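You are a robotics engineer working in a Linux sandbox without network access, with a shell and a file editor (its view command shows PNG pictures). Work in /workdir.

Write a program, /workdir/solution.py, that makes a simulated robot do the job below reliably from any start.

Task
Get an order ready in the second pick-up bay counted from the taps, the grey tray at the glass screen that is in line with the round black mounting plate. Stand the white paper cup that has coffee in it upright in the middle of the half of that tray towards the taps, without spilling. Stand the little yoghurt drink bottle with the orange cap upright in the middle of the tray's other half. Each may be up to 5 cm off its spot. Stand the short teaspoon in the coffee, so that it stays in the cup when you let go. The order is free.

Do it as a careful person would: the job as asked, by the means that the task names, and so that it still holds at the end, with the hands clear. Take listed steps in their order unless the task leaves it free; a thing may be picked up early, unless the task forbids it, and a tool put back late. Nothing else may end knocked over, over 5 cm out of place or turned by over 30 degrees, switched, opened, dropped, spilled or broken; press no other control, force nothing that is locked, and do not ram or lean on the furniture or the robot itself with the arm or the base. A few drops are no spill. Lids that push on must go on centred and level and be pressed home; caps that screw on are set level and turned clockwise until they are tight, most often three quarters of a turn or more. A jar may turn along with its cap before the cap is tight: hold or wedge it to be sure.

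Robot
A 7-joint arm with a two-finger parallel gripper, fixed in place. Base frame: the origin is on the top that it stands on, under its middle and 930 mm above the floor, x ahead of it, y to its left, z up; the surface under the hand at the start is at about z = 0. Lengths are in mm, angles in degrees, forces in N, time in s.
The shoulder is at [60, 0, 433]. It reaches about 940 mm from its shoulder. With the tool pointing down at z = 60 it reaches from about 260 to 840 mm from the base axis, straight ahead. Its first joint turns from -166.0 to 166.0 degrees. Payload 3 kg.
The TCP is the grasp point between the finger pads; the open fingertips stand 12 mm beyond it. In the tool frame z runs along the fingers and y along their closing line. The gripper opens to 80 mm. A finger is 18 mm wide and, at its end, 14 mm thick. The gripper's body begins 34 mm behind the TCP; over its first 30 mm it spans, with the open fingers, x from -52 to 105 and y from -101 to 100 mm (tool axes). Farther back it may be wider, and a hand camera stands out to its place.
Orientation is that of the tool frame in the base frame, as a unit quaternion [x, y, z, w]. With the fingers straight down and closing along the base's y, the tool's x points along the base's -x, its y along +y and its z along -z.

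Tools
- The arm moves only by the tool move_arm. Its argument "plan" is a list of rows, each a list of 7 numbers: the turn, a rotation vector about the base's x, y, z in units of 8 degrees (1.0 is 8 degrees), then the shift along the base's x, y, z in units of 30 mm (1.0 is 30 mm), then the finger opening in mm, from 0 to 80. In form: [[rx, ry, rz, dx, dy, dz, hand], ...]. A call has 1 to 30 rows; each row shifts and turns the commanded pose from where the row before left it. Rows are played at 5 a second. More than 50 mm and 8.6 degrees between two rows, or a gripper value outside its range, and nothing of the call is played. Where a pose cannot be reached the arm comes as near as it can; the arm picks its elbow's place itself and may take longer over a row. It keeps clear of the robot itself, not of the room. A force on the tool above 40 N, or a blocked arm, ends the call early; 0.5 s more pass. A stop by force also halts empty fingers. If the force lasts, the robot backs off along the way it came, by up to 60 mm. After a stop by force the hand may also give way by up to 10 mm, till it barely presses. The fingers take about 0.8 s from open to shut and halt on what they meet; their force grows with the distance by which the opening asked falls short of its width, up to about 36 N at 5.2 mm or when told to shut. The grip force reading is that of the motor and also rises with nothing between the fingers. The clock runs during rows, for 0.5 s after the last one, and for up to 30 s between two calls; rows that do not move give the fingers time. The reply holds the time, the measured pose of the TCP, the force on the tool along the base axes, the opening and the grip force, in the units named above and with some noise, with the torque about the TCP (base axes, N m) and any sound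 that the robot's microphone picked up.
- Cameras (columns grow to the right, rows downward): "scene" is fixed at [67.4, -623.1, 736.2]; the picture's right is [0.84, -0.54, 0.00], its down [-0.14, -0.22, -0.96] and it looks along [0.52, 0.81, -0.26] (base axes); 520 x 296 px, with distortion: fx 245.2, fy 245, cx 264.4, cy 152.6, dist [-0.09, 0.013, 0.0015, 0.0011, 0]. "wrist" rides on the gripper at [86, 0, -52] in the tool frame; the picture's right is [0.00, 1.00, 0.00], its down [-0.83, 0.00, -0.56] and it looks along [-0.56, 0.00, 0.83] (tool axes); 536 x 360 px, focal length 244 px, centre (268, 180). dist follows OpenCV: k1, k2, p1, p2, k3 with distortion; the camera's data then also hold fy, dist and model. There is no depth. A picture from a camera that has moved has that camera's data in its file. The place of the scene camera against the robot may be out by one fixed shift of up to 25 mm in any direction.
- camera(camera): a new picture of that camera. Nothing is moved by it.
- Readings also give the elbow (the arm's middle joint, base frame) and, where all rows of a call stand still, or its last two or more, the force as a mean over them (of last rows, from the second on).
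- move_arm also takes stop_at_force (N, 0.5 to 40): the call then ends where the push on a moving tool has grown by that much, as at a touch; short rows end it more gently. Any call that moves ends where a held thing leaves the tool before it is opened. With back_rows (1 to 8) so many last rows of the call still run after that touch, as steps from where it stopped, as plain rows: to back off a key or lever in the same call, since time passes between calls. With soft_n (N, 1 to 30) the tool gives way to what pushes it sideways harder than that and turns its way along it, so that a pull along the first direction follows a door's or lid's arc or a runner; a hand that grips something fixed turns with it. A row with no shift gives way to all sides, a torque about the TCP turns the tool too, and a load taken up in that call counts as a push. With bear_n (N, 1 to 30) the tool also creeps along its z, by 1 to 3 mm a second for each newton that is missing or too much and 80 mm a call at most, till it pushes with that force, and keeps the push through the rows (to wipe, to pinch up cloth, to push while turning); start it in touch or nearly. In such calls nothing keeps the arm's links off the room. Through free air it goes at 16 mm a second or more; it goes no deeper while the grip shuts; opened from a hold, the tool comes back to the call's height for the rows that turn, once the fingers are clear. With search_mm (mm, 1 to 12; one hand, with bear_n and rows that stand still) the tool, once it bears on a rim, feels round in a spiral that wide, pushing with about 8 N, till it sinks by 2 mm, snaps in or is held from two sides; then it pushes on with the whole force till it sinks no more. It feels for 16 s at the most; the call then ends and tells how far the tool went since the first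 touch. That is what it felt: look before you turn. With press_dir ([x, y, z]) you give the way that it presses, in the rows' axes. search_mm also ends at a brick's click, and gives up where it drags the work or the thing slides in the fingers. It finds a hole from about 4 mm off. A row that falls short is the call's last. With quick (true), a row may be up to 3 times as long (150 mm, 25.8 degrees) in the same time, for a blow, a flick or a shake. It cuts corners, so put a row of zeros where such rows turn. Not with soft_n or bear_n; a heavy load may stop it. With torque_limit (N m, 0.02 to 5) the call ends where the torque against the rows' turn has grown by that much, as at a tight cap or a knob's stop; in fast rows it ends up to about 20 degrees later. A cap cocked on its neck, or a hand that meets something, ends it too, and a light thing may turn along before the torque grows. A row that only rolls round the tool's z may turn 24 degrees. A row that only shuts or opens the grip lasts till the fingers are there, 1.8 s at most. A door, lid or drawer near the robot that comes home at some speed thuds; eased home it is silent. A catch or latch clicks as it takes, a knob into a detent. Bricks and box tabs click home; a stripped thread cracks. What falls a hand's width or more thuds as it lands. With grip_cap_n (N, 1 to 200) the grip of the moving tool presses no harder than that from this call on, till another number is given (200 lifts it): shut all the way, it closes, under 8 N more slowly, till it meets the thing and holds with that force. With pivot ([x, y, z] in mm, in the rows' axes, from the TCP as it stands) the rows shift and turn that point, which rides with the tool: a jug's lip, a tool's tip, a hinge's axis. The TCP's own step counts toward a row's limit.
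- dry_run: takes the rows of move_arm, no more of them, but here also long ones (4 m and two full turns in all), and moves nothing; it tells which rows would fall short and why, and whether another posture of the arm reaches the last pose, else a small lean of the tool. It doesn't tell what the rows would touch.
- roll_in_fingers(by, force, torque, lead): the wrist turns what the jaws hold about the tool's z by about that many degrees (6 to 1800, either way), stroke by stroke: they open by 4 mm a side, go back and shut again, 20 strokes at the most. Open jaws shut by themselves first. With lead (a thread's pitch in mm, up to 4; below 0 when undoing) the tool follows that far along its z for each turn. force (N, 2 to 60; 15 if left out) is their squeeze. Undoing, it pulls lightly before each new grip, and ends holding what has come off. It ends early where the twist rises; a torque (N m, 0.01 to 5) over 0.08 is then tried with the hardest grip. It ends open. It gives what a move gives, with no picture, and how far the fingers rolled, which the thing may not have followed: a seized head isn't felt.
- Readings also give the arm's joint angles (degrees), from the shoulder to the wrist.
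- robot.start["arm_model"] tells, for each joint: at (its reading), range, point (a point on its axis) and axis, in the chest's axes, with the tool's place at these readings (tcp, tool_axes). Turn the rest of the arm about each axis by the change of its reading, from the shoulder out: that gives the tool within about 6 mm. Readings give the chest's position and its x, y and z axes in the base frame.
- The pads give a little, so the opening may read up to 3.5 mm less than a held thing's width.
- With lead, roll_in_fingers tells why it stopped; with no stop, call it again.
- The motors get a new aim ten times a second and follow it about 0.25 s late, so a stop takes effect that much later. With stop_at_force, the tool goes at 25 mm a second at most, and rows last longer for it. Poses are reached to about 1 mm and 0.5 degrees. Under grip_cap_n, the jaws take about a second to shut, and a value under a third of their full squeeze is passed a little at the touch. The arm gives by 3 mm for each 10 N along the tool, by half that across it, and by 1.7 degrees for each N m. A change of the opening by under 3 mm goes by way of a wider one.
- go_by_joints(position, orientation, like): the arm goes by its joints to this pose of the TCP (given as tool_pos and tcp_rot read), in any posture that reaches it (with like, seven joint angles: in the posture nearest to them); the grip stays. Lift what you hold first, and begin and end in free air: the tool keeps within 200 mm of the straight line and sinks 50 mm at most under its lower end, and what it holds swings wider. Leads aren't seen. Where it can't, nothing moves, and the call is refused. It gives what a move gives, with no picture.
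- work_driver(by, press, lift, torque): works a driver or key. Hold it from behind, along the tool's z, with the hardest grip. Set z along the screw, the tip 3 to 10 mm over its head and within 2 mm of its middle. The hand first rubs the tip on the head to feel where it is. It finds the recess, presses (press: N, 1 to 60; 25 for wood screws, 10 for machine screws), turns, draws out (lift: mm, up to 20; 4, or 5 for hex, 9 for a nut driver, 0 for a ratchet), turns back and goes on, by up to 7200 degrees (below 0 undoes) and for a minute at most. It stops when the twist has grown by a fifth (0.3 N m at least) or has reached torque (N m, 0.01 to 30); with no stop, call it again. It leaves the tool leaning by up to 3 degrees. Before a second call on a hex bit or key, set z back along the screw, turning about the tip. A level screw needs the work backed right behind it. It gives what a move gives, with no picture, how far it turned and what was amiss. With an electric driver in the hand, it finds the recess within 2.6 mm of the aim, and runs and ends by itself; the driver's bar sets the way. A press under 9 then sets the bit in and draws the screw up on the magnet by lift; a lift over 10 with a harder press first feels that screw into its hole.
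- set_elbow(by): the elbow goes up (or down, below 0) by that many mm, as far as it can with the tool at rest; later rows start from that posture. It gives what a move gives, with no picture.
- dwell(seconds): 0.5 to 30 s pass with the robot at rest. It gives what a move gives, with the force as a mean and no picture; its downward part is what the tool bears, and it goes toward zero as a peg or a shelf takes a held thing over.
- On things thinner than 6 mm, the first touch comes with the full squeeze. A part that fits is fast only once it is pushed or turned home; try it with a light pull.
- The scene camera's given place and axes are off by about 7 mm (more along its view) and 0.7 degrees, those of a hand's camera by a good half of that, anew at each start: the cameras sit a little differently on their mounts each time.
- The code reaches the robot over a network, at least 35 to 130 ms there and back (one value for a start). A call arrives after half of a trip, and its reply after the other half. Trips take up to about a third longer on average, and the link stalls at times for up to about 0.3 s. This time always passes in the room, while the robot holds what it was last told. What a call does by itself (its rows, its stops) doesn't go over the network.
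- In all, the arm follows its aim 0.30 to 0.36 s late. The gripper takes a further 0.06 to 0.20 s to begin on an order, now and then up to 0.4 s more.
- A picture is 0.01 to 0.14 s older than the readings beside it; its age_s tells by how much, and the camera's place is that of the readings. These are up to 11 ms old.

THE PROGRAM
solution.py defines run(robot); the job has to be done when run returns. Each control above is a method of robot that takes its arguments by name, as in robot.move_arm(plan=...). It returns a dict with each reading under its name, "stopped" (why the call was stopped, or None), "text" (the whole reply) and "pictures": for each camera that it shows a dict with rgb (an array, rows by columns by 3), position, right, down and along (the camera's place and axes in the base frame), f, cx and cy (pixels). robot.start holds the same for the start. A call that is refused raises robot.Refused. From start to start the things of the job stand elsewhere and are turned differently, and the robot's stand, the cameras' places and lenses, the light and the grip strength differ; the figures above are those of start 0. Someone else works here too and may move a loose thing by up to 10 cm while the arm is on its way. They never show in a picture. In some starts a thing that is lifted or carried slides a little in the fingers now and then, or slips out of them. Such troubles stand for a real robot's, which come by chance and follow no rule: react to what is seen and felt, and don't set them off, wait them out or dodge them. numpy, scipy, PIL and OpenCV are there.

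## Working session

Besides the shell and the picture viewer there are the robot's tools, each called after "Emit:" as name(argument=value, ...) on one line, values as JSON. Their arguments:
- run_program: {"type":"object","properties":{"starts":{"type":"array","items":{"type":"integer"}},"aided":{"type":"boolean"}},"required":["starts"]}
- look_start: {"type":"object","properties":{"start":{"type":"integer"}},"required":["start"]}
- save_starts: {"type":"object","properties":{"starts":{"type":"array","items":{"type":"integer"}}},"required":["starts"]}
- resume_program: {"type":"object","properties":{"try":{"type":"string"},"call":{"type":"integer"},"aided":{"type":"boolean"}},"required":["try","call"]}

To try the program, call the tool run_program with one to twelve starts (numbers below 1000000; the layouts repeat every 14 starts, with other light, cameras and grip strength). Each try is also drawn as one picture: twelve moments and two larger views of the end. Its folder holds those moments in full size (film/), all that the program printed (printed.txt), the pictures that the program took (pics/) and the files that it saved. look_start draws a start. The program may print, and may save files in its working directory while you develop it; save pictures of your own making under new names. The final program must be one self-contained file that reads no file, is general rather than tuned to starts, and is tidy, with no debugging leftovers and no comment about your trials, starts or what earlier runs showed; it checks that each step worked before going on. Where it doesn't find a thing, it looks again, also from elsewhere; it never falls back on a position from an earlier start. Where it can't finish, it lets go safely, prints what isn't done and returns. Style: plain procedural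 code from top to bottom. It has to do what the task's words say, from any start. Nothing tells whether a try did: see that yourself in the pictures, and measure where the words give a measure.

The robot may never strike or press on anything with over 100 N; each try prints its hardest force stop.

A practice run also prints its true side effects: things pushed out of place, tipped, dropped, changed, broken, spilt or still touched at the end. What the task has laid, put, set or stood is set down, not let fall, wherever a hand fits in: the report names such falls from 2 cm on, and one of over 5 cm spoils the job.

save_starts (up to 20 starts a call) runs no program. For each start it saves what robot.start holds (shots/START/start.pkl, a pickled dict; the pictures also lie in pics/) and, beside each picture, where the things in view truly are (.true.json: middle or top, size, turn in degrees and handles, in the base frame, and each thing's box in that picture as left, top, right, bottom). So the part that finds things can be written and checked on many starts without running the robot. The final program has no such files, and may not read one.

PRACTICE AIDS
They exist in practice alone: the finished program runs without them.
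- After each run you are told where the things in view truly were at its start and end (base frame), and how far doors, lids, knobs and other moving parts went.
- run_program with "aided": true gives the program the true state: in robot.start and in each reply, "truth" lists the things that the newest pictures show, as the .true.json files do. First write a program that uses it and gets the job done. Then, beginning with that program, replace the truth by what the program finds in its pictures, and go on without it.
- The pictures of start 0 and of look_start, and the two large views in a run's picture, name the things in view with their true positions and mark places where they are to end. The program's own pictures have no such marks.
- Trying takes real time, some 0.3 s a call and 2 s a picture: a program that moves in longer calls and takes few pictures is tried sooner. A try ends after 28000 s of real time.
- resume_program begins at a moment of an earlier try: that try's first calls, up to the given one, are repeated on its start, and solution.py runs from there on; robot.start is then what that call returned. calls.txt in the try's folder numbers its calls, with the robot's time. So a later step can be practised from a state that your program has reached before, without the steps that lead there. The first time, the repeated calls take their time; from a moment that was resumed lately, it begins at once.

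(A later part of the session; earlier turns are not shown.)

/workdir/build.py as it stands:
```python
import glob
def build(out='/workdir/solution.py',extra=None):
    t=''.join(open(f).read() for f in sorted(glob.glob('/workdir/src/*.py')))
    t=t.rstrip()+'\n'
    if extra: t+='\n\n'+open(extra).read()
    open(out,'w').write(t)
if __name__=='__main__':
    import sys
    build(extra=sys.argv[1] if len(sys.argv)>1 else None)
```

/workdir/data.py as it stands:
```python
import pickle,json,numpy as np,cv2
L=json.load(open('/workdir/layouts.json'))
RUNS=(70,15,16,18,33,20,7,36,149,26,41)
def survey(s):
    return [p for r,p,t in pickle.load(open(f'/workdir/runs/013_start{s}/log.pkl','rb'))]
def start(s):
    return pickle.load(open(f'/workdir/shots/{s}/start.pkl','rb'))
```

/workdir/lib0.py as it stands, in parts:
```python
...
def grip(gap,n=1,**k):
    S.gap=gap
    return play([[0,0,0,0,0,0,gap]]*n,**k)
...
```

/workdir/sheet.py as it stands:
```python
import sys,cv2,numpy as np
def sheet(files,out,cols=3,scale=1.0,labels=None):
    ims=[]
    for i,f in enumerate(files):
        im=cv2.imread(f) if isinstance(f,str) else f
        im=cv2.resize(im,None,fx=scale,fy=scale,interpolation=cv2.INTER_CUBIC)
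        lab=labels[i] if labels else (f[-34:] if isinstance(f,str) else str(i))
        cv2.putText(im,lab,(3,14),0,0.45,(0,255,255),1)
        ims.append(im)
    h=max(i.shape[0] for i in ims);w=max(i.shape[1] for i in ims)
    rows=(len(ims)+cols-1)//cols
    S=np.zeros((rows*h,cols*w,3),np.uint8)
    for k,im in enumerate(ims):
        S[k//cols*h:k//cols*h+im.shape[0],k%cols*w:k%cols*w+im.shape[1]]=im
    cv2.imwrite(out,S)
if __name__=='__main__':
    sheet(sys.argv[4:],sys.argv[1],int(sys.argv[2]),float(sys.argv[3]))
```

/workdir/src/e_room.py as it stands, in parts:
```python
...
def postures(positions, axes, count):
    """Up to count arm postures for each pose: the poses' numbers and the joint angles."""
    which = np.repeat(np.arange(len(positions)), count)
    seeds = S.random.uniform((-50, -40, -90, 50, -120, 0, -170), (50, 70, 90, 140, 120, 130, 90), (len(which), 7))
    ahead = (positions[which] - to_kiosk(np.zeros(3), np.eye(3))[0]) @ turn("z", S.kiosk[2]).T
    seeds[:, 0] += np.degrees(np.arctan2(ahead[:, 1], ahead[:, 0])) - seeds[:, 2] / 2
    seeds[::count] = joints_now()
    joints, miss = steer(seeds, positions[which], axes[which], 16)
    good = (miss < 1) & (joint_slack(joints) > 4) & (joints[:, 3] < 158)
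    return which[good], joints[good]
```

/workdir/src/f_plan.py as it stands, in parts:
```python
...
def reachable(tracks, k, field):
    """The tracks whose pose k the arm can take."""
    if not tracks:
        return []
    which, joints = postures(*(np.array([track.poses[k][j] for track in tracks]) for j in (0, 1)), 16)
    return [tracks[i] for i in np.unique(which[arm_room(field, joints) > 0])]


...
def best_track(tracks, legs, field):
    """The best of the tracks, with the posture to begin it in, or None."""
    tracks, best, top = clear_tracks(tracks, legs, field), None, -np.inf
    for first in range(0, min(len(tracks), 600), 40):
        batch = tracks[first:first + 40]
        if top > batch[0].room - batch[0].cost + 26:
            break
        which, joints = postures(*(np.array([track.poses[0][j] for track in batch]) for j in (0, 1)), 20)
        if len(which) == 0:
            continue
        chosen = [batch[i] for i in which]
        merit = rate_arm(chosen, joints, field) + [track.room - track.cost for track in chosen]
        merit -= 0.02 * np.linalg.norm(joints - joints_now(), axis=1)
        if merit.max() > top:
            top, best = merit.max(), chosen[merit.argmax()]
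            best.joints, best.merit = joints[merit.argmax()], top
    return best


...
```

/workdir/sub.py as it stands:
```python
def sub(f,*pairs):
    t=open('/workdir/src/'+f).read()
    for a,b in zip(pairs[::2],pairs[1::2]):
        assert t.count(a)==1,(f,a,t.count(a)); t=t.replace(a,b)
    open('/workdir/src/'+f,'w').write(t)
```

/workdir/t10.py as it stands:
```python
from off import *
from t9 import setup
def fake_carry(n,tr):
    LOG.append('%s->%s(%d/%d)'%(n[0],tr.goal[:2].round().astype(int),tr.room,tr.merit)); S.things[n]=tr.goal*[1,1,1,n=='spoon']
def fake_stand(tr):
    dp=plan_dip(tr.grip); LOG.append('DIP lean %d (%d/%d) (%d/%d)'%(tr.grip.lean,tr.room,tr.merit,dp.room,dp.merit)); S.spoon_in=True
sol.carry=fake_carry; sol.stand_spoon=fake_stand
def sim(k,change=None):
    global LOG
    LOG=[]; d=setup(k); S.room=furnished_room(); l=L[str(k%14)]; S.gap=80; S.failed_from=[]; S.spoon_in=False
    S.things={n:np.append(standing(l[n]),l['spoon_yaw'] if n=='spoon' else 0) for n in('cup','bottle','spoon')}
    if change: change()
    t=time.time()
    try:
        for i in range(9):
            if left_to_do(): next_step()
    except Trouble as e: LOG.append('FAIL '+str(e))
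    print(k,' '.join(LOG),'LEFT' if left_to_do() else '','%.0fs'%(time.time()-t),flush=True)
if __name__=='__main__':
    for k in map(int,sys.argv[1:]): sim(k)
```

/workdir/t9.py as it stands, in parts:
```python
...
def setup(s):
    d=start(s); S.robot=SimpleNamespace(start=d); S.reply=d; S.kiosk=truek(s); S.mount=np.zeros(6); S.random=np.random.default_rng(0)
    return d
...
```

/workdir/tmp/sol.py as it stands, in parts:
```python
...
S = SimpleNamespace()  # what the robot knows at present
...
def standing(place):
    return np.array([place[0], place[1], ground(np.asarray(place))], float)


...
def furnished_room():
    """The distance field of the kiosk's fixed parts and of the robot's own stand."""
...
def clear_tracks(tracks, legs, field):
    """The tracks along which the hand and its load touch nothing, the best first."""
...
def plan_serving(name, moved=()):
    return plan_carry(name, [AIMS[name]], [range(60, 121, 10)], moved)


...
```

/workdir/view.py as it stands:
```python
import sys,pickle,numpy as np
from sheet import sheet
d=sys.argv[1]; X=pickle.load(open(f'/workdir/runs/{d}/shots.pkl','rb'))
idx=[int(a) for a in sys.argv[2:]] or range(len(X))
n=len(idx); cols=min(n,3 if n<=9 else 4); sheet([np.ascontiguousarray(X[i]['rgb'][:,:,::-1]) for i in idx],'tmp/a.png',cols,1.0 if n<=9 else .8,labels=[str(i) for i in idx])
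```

```bash
cd /workdir && cat > t18.py <<'E'
from off import *
from t9 import setup
k=int(sys.argv[1]); name=sys.argv[2]
d=setup(k); S.room=furnished_room(); l=L[str(k%14)]; S.gap=80; S.failed_from=[]; S.spoon_in=False
S.things={n:np.append(standing(l[n]),l['spoon_yaw'] if n=='spoon' else 0) for n in('cup','bottle','spoon')}
S.things['spoon']=np.array([-101,-261,18,309.])
o=sol.best_track
def bt(tracks,legs,field):
    c=clear_tracks(tracks,legs,field); print(len(tracks),'clear',len(c))
    import collections
    print(collections.Counter((t.grip.heading,round(np.degrees(np.arccos(-t.grip.axes[2,2])))) for t in c))
    r=o(tracks,legs,field); 
    if r: print(r.grip.heading,round(np.degrees(np.arccos(-r.grip.axes[2,2]))),r.goal[3]+r.grip.heading,r.way,r.room,r.merit,r.joints)
    return r
sol.best_track=bt
for i in range(4): plan_serving(name)
E
python3 t18.py 2 bottle
```

```text
224 clear 110
Counter({(100, 52): 56, (110, 60): 54})
100 52 120.0 namespace(first=array([  55.7, -100. ]), second=array([ -54., -100.]), turned=1, lift=24, cost=np.float64(6.286970643250546)) 9.0 13.181964550408605 [  80.4   25.5  -34.7  129.9  149.8   28.3 -145.5]
280 clear 110
Counter({(100, 52): 56, (110, 60): 54})
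100 52 120.0 namespace(first=array([  55.7, -100. ]), second=array([ -54., -100.]), turned=1, lift=24, cost=np.float64(6.286970643250546)) 9.0 12.799289232837147 [  77.3   24.7  -31.7  129.6  150.3   27.6 -147.3]
280 clear 110
Counter({(100, 52): 56, (110, 60): 54})
100 52 120.0 namespace(first=array([  55.7, -100. ]), second=array([ -54., -100.]), turned=1, lift=24, cost=np.float64(6.286970643250546)) 9.0 14.53297950144327 [  92.7   30.1  -46.4  131.   147.7   31.8 -137.3]
224 clear 110
Counter({(100, 52): 56, (110, 60): 54})
100 52 120.0 namespace(first=array([  55.7, -100. ]), second=array([ -54., -100.]), turned=1, lift=24, cost=np.float64(6.286970643250546)) 9.0 13.809338607680516 [  85.8   27.2  -39.9  130.3  148.9   29.7 -142.1]
```

```bash
cd /workdir && python3 - <<'E'
from sub import sub
sub('e_room.py','(-50, -40, -90, 50, -120, 0, -170), (50, 70, 90, 140, 120, 130, 90)','(-50, -40, -90, 50, -165, 0, -170), (50, 70, 90, 140, 165, 130, 170)')
sub('f_plan.py','for j in (0, 1)), 16)','for j in (0, 1)), 40)','for j in (0, 1)), 20)','for j in (0, 1)), max(25, 400 // len(batch)))')
E
python3 -c "
from data import *
print(start(0)['arm_model']['range'])"
(OMP_NUM_THREADS=1 python3 t10.py 2 2 16 7 13 > tmp/o1 2>&1 & sleep 2; OMP_NUM_THREADS=1 python3 t10.py 1 4 5 10 12 > tmp/o2 2>&1; wait); cat tmp/o1 tmp/o2; python3 build.py dev.py
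```

```text
[[-164.0, 164.0], [-99.0, 99.0], [-164.0, 164.0], [6.0, 174.0], [-164.0, 164.0], [-33.0, 179.0], [-209.0, 119.0]]
2 s->[-101 -261](17/44) b->[-54 -20](9/14) c->[ 52 -22](14/32) DIP lean 40 (18/44) (18/43)  9s
2 s->[-101 -261](17/44) b->[-54 -20](9/14) c->[ 52 -22](14/32) DIP lean 40 (18/44) (18/43)  9s
16 s->[-101 -261](17/44) b->[-54 -20](9/14) c->[ 52 -22](14/31) DIP lean 40 (18/44) (18/43)  9s
7 s->[  85 -264](17/39) b->[-54 -20](4/8) c->[ 52 -22](10/6) DIP lean 40 (18/45) (9/32)  10s
13 s->[  85 -264](17/37) b->[-54 -20](6/12) c->[ 52 -22](14/32) DIP lean 40 (18/44) (15/42)  13s
1 s->[-101 -261](17/45) b->[-54 -20](6/24) c->[ 52 -22](10/24) DIP lean 40 (18/44) (16/43)  5s
4 s->[-101 -261](17/42) b->[-54 -20](6/27) c->[ 52 -22](12/34) DIP lean 40 (18/44) (16/42)  5s
5 s->[  85 -264](17/41) b->[-54 -20](6/21) c->[ 52 -22](14/25) DIP lean 40 (18/45) (15/42)  11s
10 s->[  85 -264](17/37) b->[-54 -20](6/26) c->[ 52 -22](8/23) DIP lean 40 (18/45) (18/40)  21s
12 s->[  85 -264](11/25) b->[-54 -20](18/38) c->[ 52 -22](14/34) DIP lean 40 (18/45) (16/42)  10s
```

Emit:
run_program(starts=[70,16,31,15])

```text
start 70: the program ran to its end; ended at 218 s after 120 calls; force stops 0; side effects: none; picture: runs/019_start70/film.png
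truly, at the start (base frame, mm): large paper cup middle [827.0, 144.0, 59.0], turned 38.0 degrees; second pick-up bay top [471.0, 512.0, 4.0], turned 135.0 degrees; yoghurt drink middle [504.0, 292.0, 52.0], turned -124.0 degrees; teaspoon middle [278.0, 455.0, 7.0], turned -24.0 degrees; lid middle [504.0, 292.0, 102.0], turned -124.0 degrees; second hatch shutter middle [533.0, 573.0, 79.0], slid to 0.0 (shut 0.0, open 158.0)
truly, at the end (base frame, mm): large paper cup middle [489.0, 462.0, 59.0], turned 40.0 degrees; second pick-up bay top [471.0, 512.0, 4.0], turned 135.0 degrees; yoghurt drink middle [420.0, 539.0, 56.0], turned -123.0 degrees; teaspoon middle [498.0, 478.0, 75.0], turned -124.0 degrees; lid middle [420.0, 539.0, 106.0], turned -123.0 degrees; second hatch shutter middle [533.0, 573.0, 79.0], slid to 0.0 (shut 0.0, open 158.0); clear plastic cup middle [509.0, 110.0, 85.0], turned -135.0 degrees; clear plastic cup middle [509.0, 110.0, 77.0], turned -68.0 degrees; clear plastic cup middle [509.0, 110.0, 69.0], turned 0.0 degrees; clear plastic cup middle [509.0, 110.0, 61.0], turned 67.0 degrees; small paper cup middle [54.0, 543.0, 79.0], turned 135.0 degrees
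truly, parts that move: second hatch shutter slides from 0 (shut) to 158 (open) mm: 0 at the start, 0 to 0 on the way, 0 at the end; third hatch shutter slides from 0 (shut) to 158 (open) mm: 0 at the start, 0 to 0 on the way, 0 at the end
The order is ready.

start 16: the program ran to its end; ended at 271 s after 152 calls; force stops 0; side effects: none; picture: runs/019_start16/film.png
truly, at the start (base frame, mm): large paper cup middle [864.0, 35.0, 55.0], turned 1.0 degrees; second pick-up bay top [401.0, 582.0, 4.0], turned 135.0 degrees; yoghurt drink middle [523.0, 470.0, 52.0], turned -20.0 degrees; teaspoon middle [161.0, 581.0, 7.0], turned -80.0 degrees; lid middle [523.0, 470.0, 102.0], turned -20.0 degrees; small paper cup middle [-17.0, 614.0, 79.0], turned 135.0 degrees
truly, at the end (base frame, mm): large paper cup middle [421.0, 533.0, 59.0], turned 31.0 degrees; second pick-up bay top [401.0, 582.0, 4.0], turned 135.0 degrees; yoghurt drink middle [352.0, 612.0, 56.0], turned 0.0 degrees; teaspoon middle [431.0, 549.0, 75.0], turned -123.0 degrees; lid middle [352.0, 612.0, 106.0], turned 0.0 degrees; second hatch shutter middle [462.0, 644.0, 79.0], slid to 0.0 (shut 0.0, open 158.0); clear plastic cup middle [438.0, 181.0, 85.0], turned -135.0 degrees; clear plastic cup middle [438.0, 181.0, 77.0], turned -68.0 degrees; clear plastic cup middle [438.0, 181.0, 69.0], turned 0.0 degrees; clear plastic cup middle [438.0, 181.0, 61.0], turned 67.0 degrees; small paper cup middle [-17.0, 614.0, 79.0], turned 135.0 degrees
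truly, parts that move: second hatch shutter slides from 0 (shut) to 158 (open) mm: 0 at the start, 0 to 0 on the way, 0 at the end; first hatch shutter slides from 0 (shut) to 158 (open) mm: 0 at the start, 0 to 0 on the way, 0 at the end; third hatch shutter slides from 0 (shut) to 158 (open) mm: 0 at the start, 0 to 0 on the way, 0 at the end
Trouble: the spoon slipped out of the fingers.
The order is ready.

start 31: the program ran to its end; ended at 235 s after 126 calls; force stops 0; side effects: none; picture: runs/019_start31/film.png
truly, at the start (base frame, mm): large paper cup middle [616.0, 316.0, 55.0], turned 172.0 degrees; second pick-up bay top [471.0, 512.0, 4.0], turned 135.0 degrees; yoghurt drink middle [407.0, 229.0, 52.0], turned 32.0 degrees; teaspoon middle [223.0, 524.0, 7.0], turned -148.0 degrees; lid middle [407.0, 229.0, 102.0], turned 32.0 degrees; clear plastic cup middle [509.0, 110.0, 85.0], turned -135.0 degrees; clear plastic cup middle [509.0, 110.0, 77.0], turned -68.0 degrees; clear plastic cup middle [509.0, 110.0, 69.0], turned 0.0 degrees; clear plastic cup middle [509.0, 110.0, 61.0], turned 67.0 degrees; second hatch shutter middle [533.0, 573.0, 79.0], slid to 0.0 (shut 0.0, open 158.0)
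truly, at the end (base frame, mm): large paper cup middle [487.0, 462.0, 59.0], turned 172.0 degrees; second pick-up bay top [471.0, 512.0, 4.0], turned 135.0 degrees; yoghurt drink middle [419.0, 538.0, 56.0], turned -7.0 degrees; teaspoon middle [498.0, 478.0, 75.0], turned -120.0 degrees; lid middle [419.0, 538.0, 106.0], turned -7.0 degrees; second hatch shutter middle [533.0, 573.0, 79.0], slid to 0.0 (shut 0.0, open 158.0); clear plastic cup middle [509.0, 110.0, 85.0], turned -135.0 degrees; clear plastic cup middle [509.0, 110.0, 77.0], turned -68.0 degrees; clear plastic cup middle [509.0, 110.0, 69.0], turned 0.0 degrees; clear plastic cup middle [509.0, 110.0, 61.0], turned 67.0 degrees
truly, parts that move: second hatch shutter slides from 0 (shut) to 158 (open) mm: 0 at the start, 0 to 0 on the way, 0 at the end; first hatch shutter slides from 0 (shut) to 158 (open) mm: 0 at the start, 0 to 0 on the way, 0 at the end; third hatch shutter slides from 0 (shut) to 158 (open) mm: 0 at the start, 0 to 0 on the way, 0 at the end
The order is ready.

start 15: the program ran to its end; ended at 216 s after 120 calls; force stops 0; side effects: none; picture: runs/019_start15/film.png
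truly, at the start (base frame, mm): large paper cup middle [159.0, -834.0, 59.0], turned -145.0 degrees; second pick-up bay top [547.0, -436.0, 4.0], turned 45.0 degrees; yoghurt drink middle [136.0, -656.0, 52.0], turned -38.0 degrees; teaspoon middle [482.0, -300.0, 7.0], turned -174.0 degrees; clear plastic cup middle [146.0, -474.0, 85.0], turned 135.0 degrees; clear plastic cup middle [146.0, -474.0, 77.0], turned -158.0 degrees; clear plastic cup middle [146.0, -474.0, 69.0], turned -90.0 degrees; clear plastic cup middle [146.0, -474.0, 61.0], turned -23.0 degrees
truly, at the end (base frame, mm): large paper cup middle [500.0, -448.0, 59.0], turned -131.0 degrees; second pick-up bay top [547.0, -436.0, 4.0], turned 45.0 degrees; yoghurt drink middle [571.0, -386.0, 56.0], turned 72.0 degrees; teaspoon middle [516.0, -460.0, 76.0], turned 138.0 degrees; lid middle [571.0, -386.0, 106.0], turned 72.0 degrees; second hatch shutter middle [609.0, -498.0, 79.0], slid to 0.0 (shut 0.0, open 158.0); clear plastic cup middle [146.0, -474.0, 85.0], turned 135.0 degrees; clear plastic cup middle [146.0, -474.0, 77.0], turned -158.0 degrees; clear plastic cup middle [146.0, -474.0, 69.0], turned -90.0 degrees; clear plastic cup middle [146.0, -474.0, 61.0], turned -23.0 degrees; small paper cup middle [578.0, -19.0, 79.0], turned 45.0 degrees
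truly, parts that move: second hatch shutter slides from 0 (shut) to 158 (open) mm: 0 at the start, 0 to 0 on the way, 0 at the end; third hatch shutter slides from 0 (shut) to 158 (open) mm: 0 at the start, 0 to 0 on the way, 0 at the end
The order is ready.
```

View /workdir/runs/019_start70/film.png

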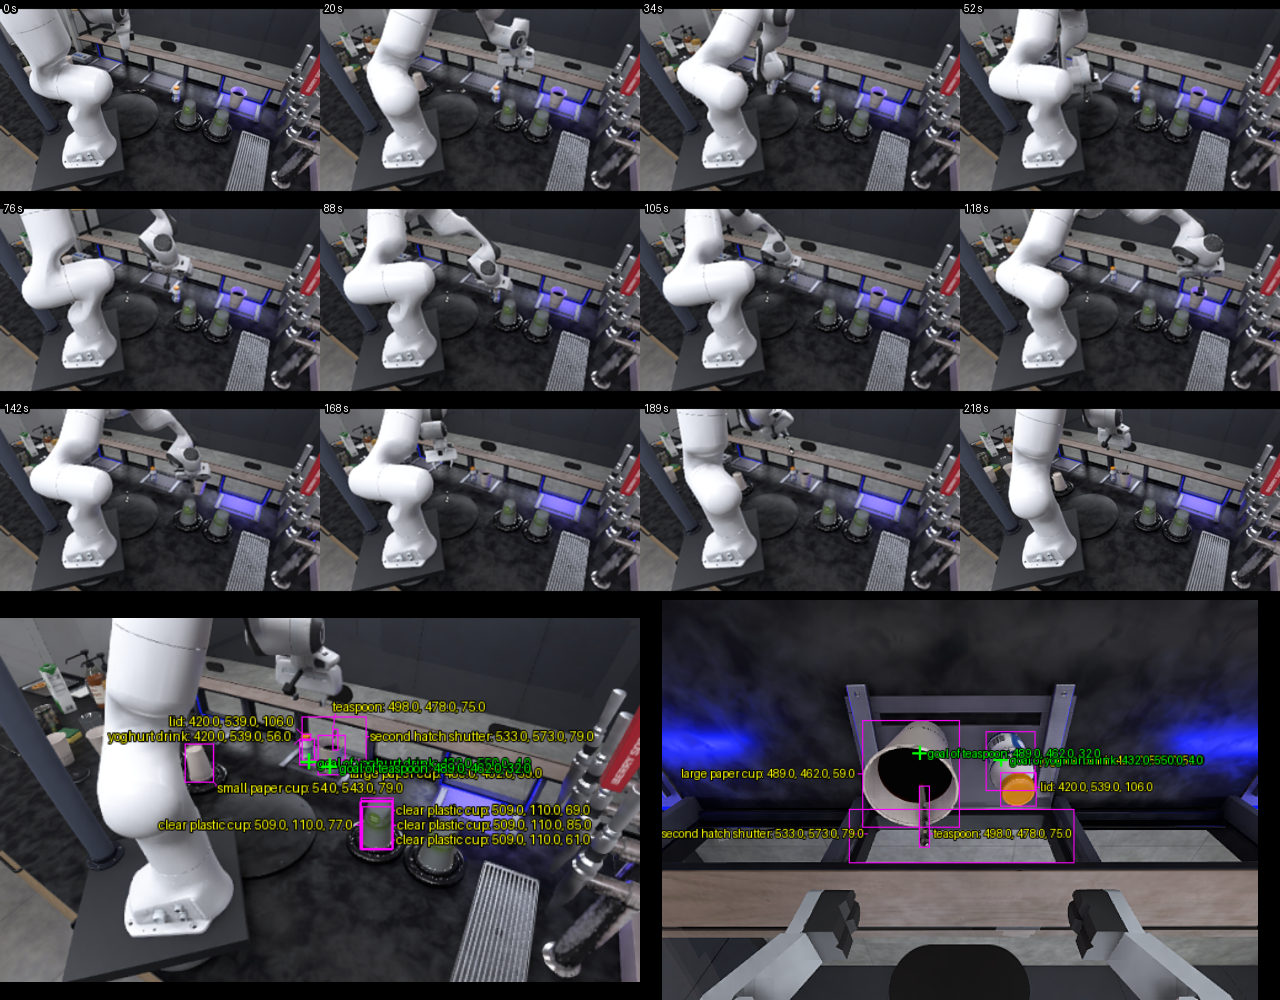

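```bash
cd /workdir; grep -v "travel dq\|snap\| fit " runs/019_start16/dev.txt | cut -c1-135
```

```text
0 match (array([395., 584., -45.]), np.float64(90.03386688232422), np.float64(60.83094787597656))
17 kiosk [399.8, 582.1, -44.9] [0.3, 2.0, -6.3, -0.1, -0.3, 0.1] {'cup': array([713., -59.,   0.,   0.]), 'bottle': array([165.,   8., 
17 CARRY spoon room 17 merit 45 p [-174. -166.   12.] head 145 tilt 0 q [ 69.  32.  12. 117. -11.  33. -12.] lift 15 goal [-101. -261. 
25 sight spoon True [-168. -170.    0.  326.]
31 sight spoon True [-116. -238.   18.  235.]
33 sight spoon True [-240. -143.    0.  324.]
33 CARRY spoon room 14 merit 35 p [-261. -128.   14.] head 144 tilt 15 q [ 57.  70.  51.  65. -50.  82.   7.] lift 15 goal [-101. -261.
38 sight spoon True [-240. -144.    0.  324.]
42 sight spoon True [-240. -144.    0.  324.]
48 STOP stopped in row 7: the force on the tool changed by as much as  [-260. -129.   14.] 
48 feel True [-260.3, -129.2, 14.1]
52 shut 6.4 25.3 [-259. -129.   15.]
54   at [-260. -129.   47.] 6.4 [-0.1, -0.7, 0.0]
56   at [-191. -135.   47.] 6.4 [0.6, 0.3, 0.0]
58   at [-118. -132.   46.] 6.4 [-0.2, 0.3, -0.2]
60   at [-116. -240.   48.] 6.3 [0.0, 0.0, 0.4]
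64 feel False [-116.9, -241.1, 30.4]
78 sight spoon True [-102. -258.   18.  312.]
78 CARRY bottle room 10 merit 18 p [165.   8.  99.] head 80 tilt 52 q [  46.   21.    1.  128. -154.   22. -197.] lift 24 goal [-54. -2
94 sight bottle True [163.   2.   0.   0.]
99 sight bottle False [163.   2.   0.   0.]
102 sight bottle True [163.   2.   0.   0.]
112 shut 33.1 25.8 [164.   2.  98.]
114   at [163.   3. 127.] 33.1 [0.4, 0.1, -0.8]
116   at [  56. -100.  126.] 33.1 [0.2, 0.7, -2.3]
119   at [-53. -99. 128.] 33.1 [-0.8, 0.7, -1.4]
121   at [-55. -21. 127.] 33.1 [-0.3, -0.4, -1.1]
126 STOP stopped in row 10: the force on the tool changed by as much as [-55. -19. 102.] 
126 feel True [-54.8, -19.3, 102.5]
135 sight bottle True [-55. -18.   4.   0.]
135 CARRY cup room 14 merit 30 p [673. -52.  97.] head 82 tilt 17 q [ 32.  46. -32.  89.  39.  38. -53.] lift 24 goal [ 52. -22.   4.  
150 sight cup True [713. -60.   0.   0.]
154 sight cup False [713. -60.   0.   0.]
156 sight cup True [713. -60.   0.   0.]
163 shut 1.5 26.0 [672. -53.  97.]
165   at [672. -52. 124.] 1.5 [-0.2, 1.4, -2.7]
169   at [342. -63. 126.] 1.4 [0.2, 0.0, -2.9]
174   at [ 13. -83. 123.] 1.4 [0.5, -0.2, -2.6]
175   at [ 12. -36. 125.] 1.4 [-0.1, -0.5, -2.5]
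180 STOP stopped in row 10: the force on the tool changed by as much as [ 14. -37. 102.] 
180 feel True [13.6, -37.4, 102.3]
190 sight cup True [ 49. -21.   4.   0.]
190 dip 40 room 17 merit 45 p [ 52. -43. 167.] head 100 tilt 43 q [  86.   30.  -24.  111.  122.    2. -106.]
190 STEEP room 17 merit 44 p [-139. -217.   23.] head 132 tilt 40 q [78. 58.  7. 69. -9. 94. -1.]
195 sight spoon True [-101. -259.   18.  313.]
199 sight spoon True [-103. -256.   18.  313.]
203 shut 8.3 26.1 [-139. -219.   23.]
206 WITHDRAW spoon
206 STOP stopped in row 1: the held thing left the tool; the commanded  [-139. -219.   49.] t axes: [[1.0, 0.0, 0.0], [0.0, 1.0, 0.0], 
220 sight spoon True [-105. -253.   18.  315.]
220 dip 35 room 13 merit 40 p [ 52. -43. 165.] head 100 tilt 47 q [  -8.   50.   63.  118. -126.   26.   89.]
220 STEEP room 18 merit 43 p [-144. -214.   23.] head 135 tilt 35 q [ 75.  52.  11.  78. -12.  86.  -1.]
224 sight spoon True [-104. -255.   18.  316.]
229 sight spoon True [-105. -253.   18.  316.]
233 shut 8.0 25.8 [-143. -215.   23.]
236   at [-143. -217.   47.] 8.0 [-0.7, 0.8, -0.1]
238   at [-144. -216.  149.] 8.0 [-0.7, 0.3, -0.5]
238 dip 35 room 13 merit 40 p [ 52. -43. 165.] head 100 tilt 47 q [  -7.   48.   62.  117. -126.   25.   90.]
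258 STOP stopped in row 12: the force on the tool changed by as much as [ 47. -11. 136.] 
258 feel True [47.1, -10.8, 135.7]
271 sight cup True [ 48. -21.   4.   0.]
271 sight bottle True [-56. -15.   4.   0.]
```

```bash
cd /workdir && grep -h "snap\|sight" runs/019_start16/dev.txt | cut -c1-40 | tr '\n' '|' | cut -c1-1800; for s in 70 31 15; do echo; grep "False\|WITHD\|fit from" runs/019_start$s/dev.txt | cut -c1-80; done; python3 view.py 019_start16 4 9 10 14 24 25 26 27 28
```

```text
8 snap 0|12 snap 1|17 snap 2|25 snap 3|25 sight spoon True [-168. -170.    0.  |31 snap 4|31 sight spoon True [-116. -238.   18.  |33 snap 5|33 sight spoon True [-240. -143.    0.  |38 snap 6|38 sight spoon True [-240. -144.    0.  |42 snap 7|42 sight spoon True [-240. -144.    0.  |78 snap 8|78 sight spoon True [-102. -258.   18.  |94 snap 9|94 sight bottle True [163.   2.   0.   0|99 snap 10|99 sight bottle False [163.   2.   0.   |102 snap 11|102 sight bottle True [163.   2.   0.   |135 snap 12|135 sight bottle True [-55. -18.   4.   |150 snap 13|150 sight cup True [713. -60.   0.   0.]|154 snap 14|154 sight cup False [713. -60.   0.   0.|156 snap 15|156 sight cup True [713. -60.   0.   0.]|190 snap 16|190 sight cup True [ 49. -21.   4.   0.]|195 snap 17|195 sight spoon True [-101. -259.   18. |199 snap 18|199 sight spoon True [-103. -256.   18. |220 snap 19|220 sight spoon True [-105. -253.   18. |224 snap 20|224 sight spoon True [-104. -255.   18. |229 snap 21|229 sight spoon True [-105. -253.   18. |238 snap 22|250 snap 23|258 snap 24|267 snap 25|271 snap 26|271 sight cup True [ 48. -21.   4.   0.]|271 sight bottle True [-56. -15.   4.   |

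50 feel False [-103.6, -255.3, 28.8]
80 sight bottle False [ 178. -136.    0.    0.]
123 sight cup False [511. -11.   4.   0.]

30 sight spoon False [-185. -164.    0.  258.]
40 sight spoon False [-195.  -85.    0.  258.]
67 feel False [87.2, -259.5, 31.0]
143 sight cup False [240. -37.   0.   0.]

53 feel False [-104.4, -257.3, 29.3]
122 sight cup False [555.   8.   4.   0.]Traceback (most recent call last):
  File "/workdir/view.py", line 5, in <module>
    n=len(idx); cols=min(n,3 if n<=9 else 4); sheet([np.ascontiguousarray(X[i]['rgb'][:,:,::-1]) for i in idx],'tmp/a.png',cols,1.0 if n<=9 else .8,labels=[str(i) for i in idx])
                                                                          ~^^^
IndexError: list index out of range
```

View /workdir/tmp/a.png

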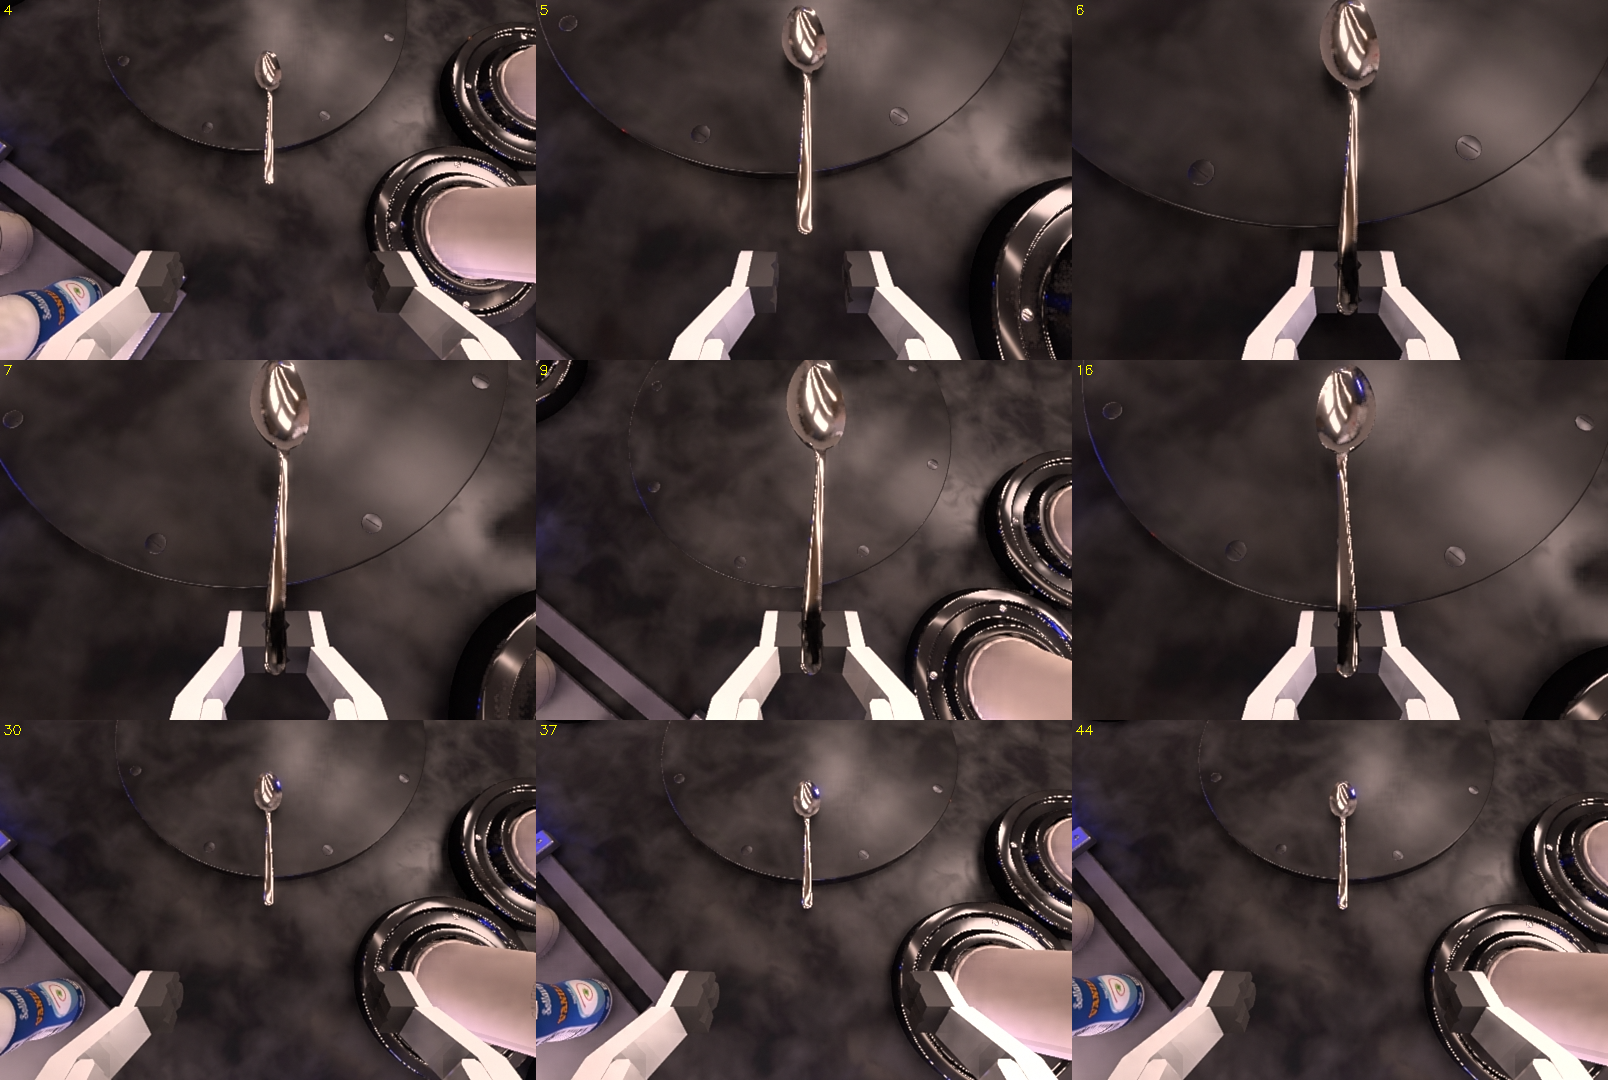

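```bash
cd /workdir && python3 view.py 019_start16 4 9 10 14 22 23 24 25 26
```

```text
(no output)
```

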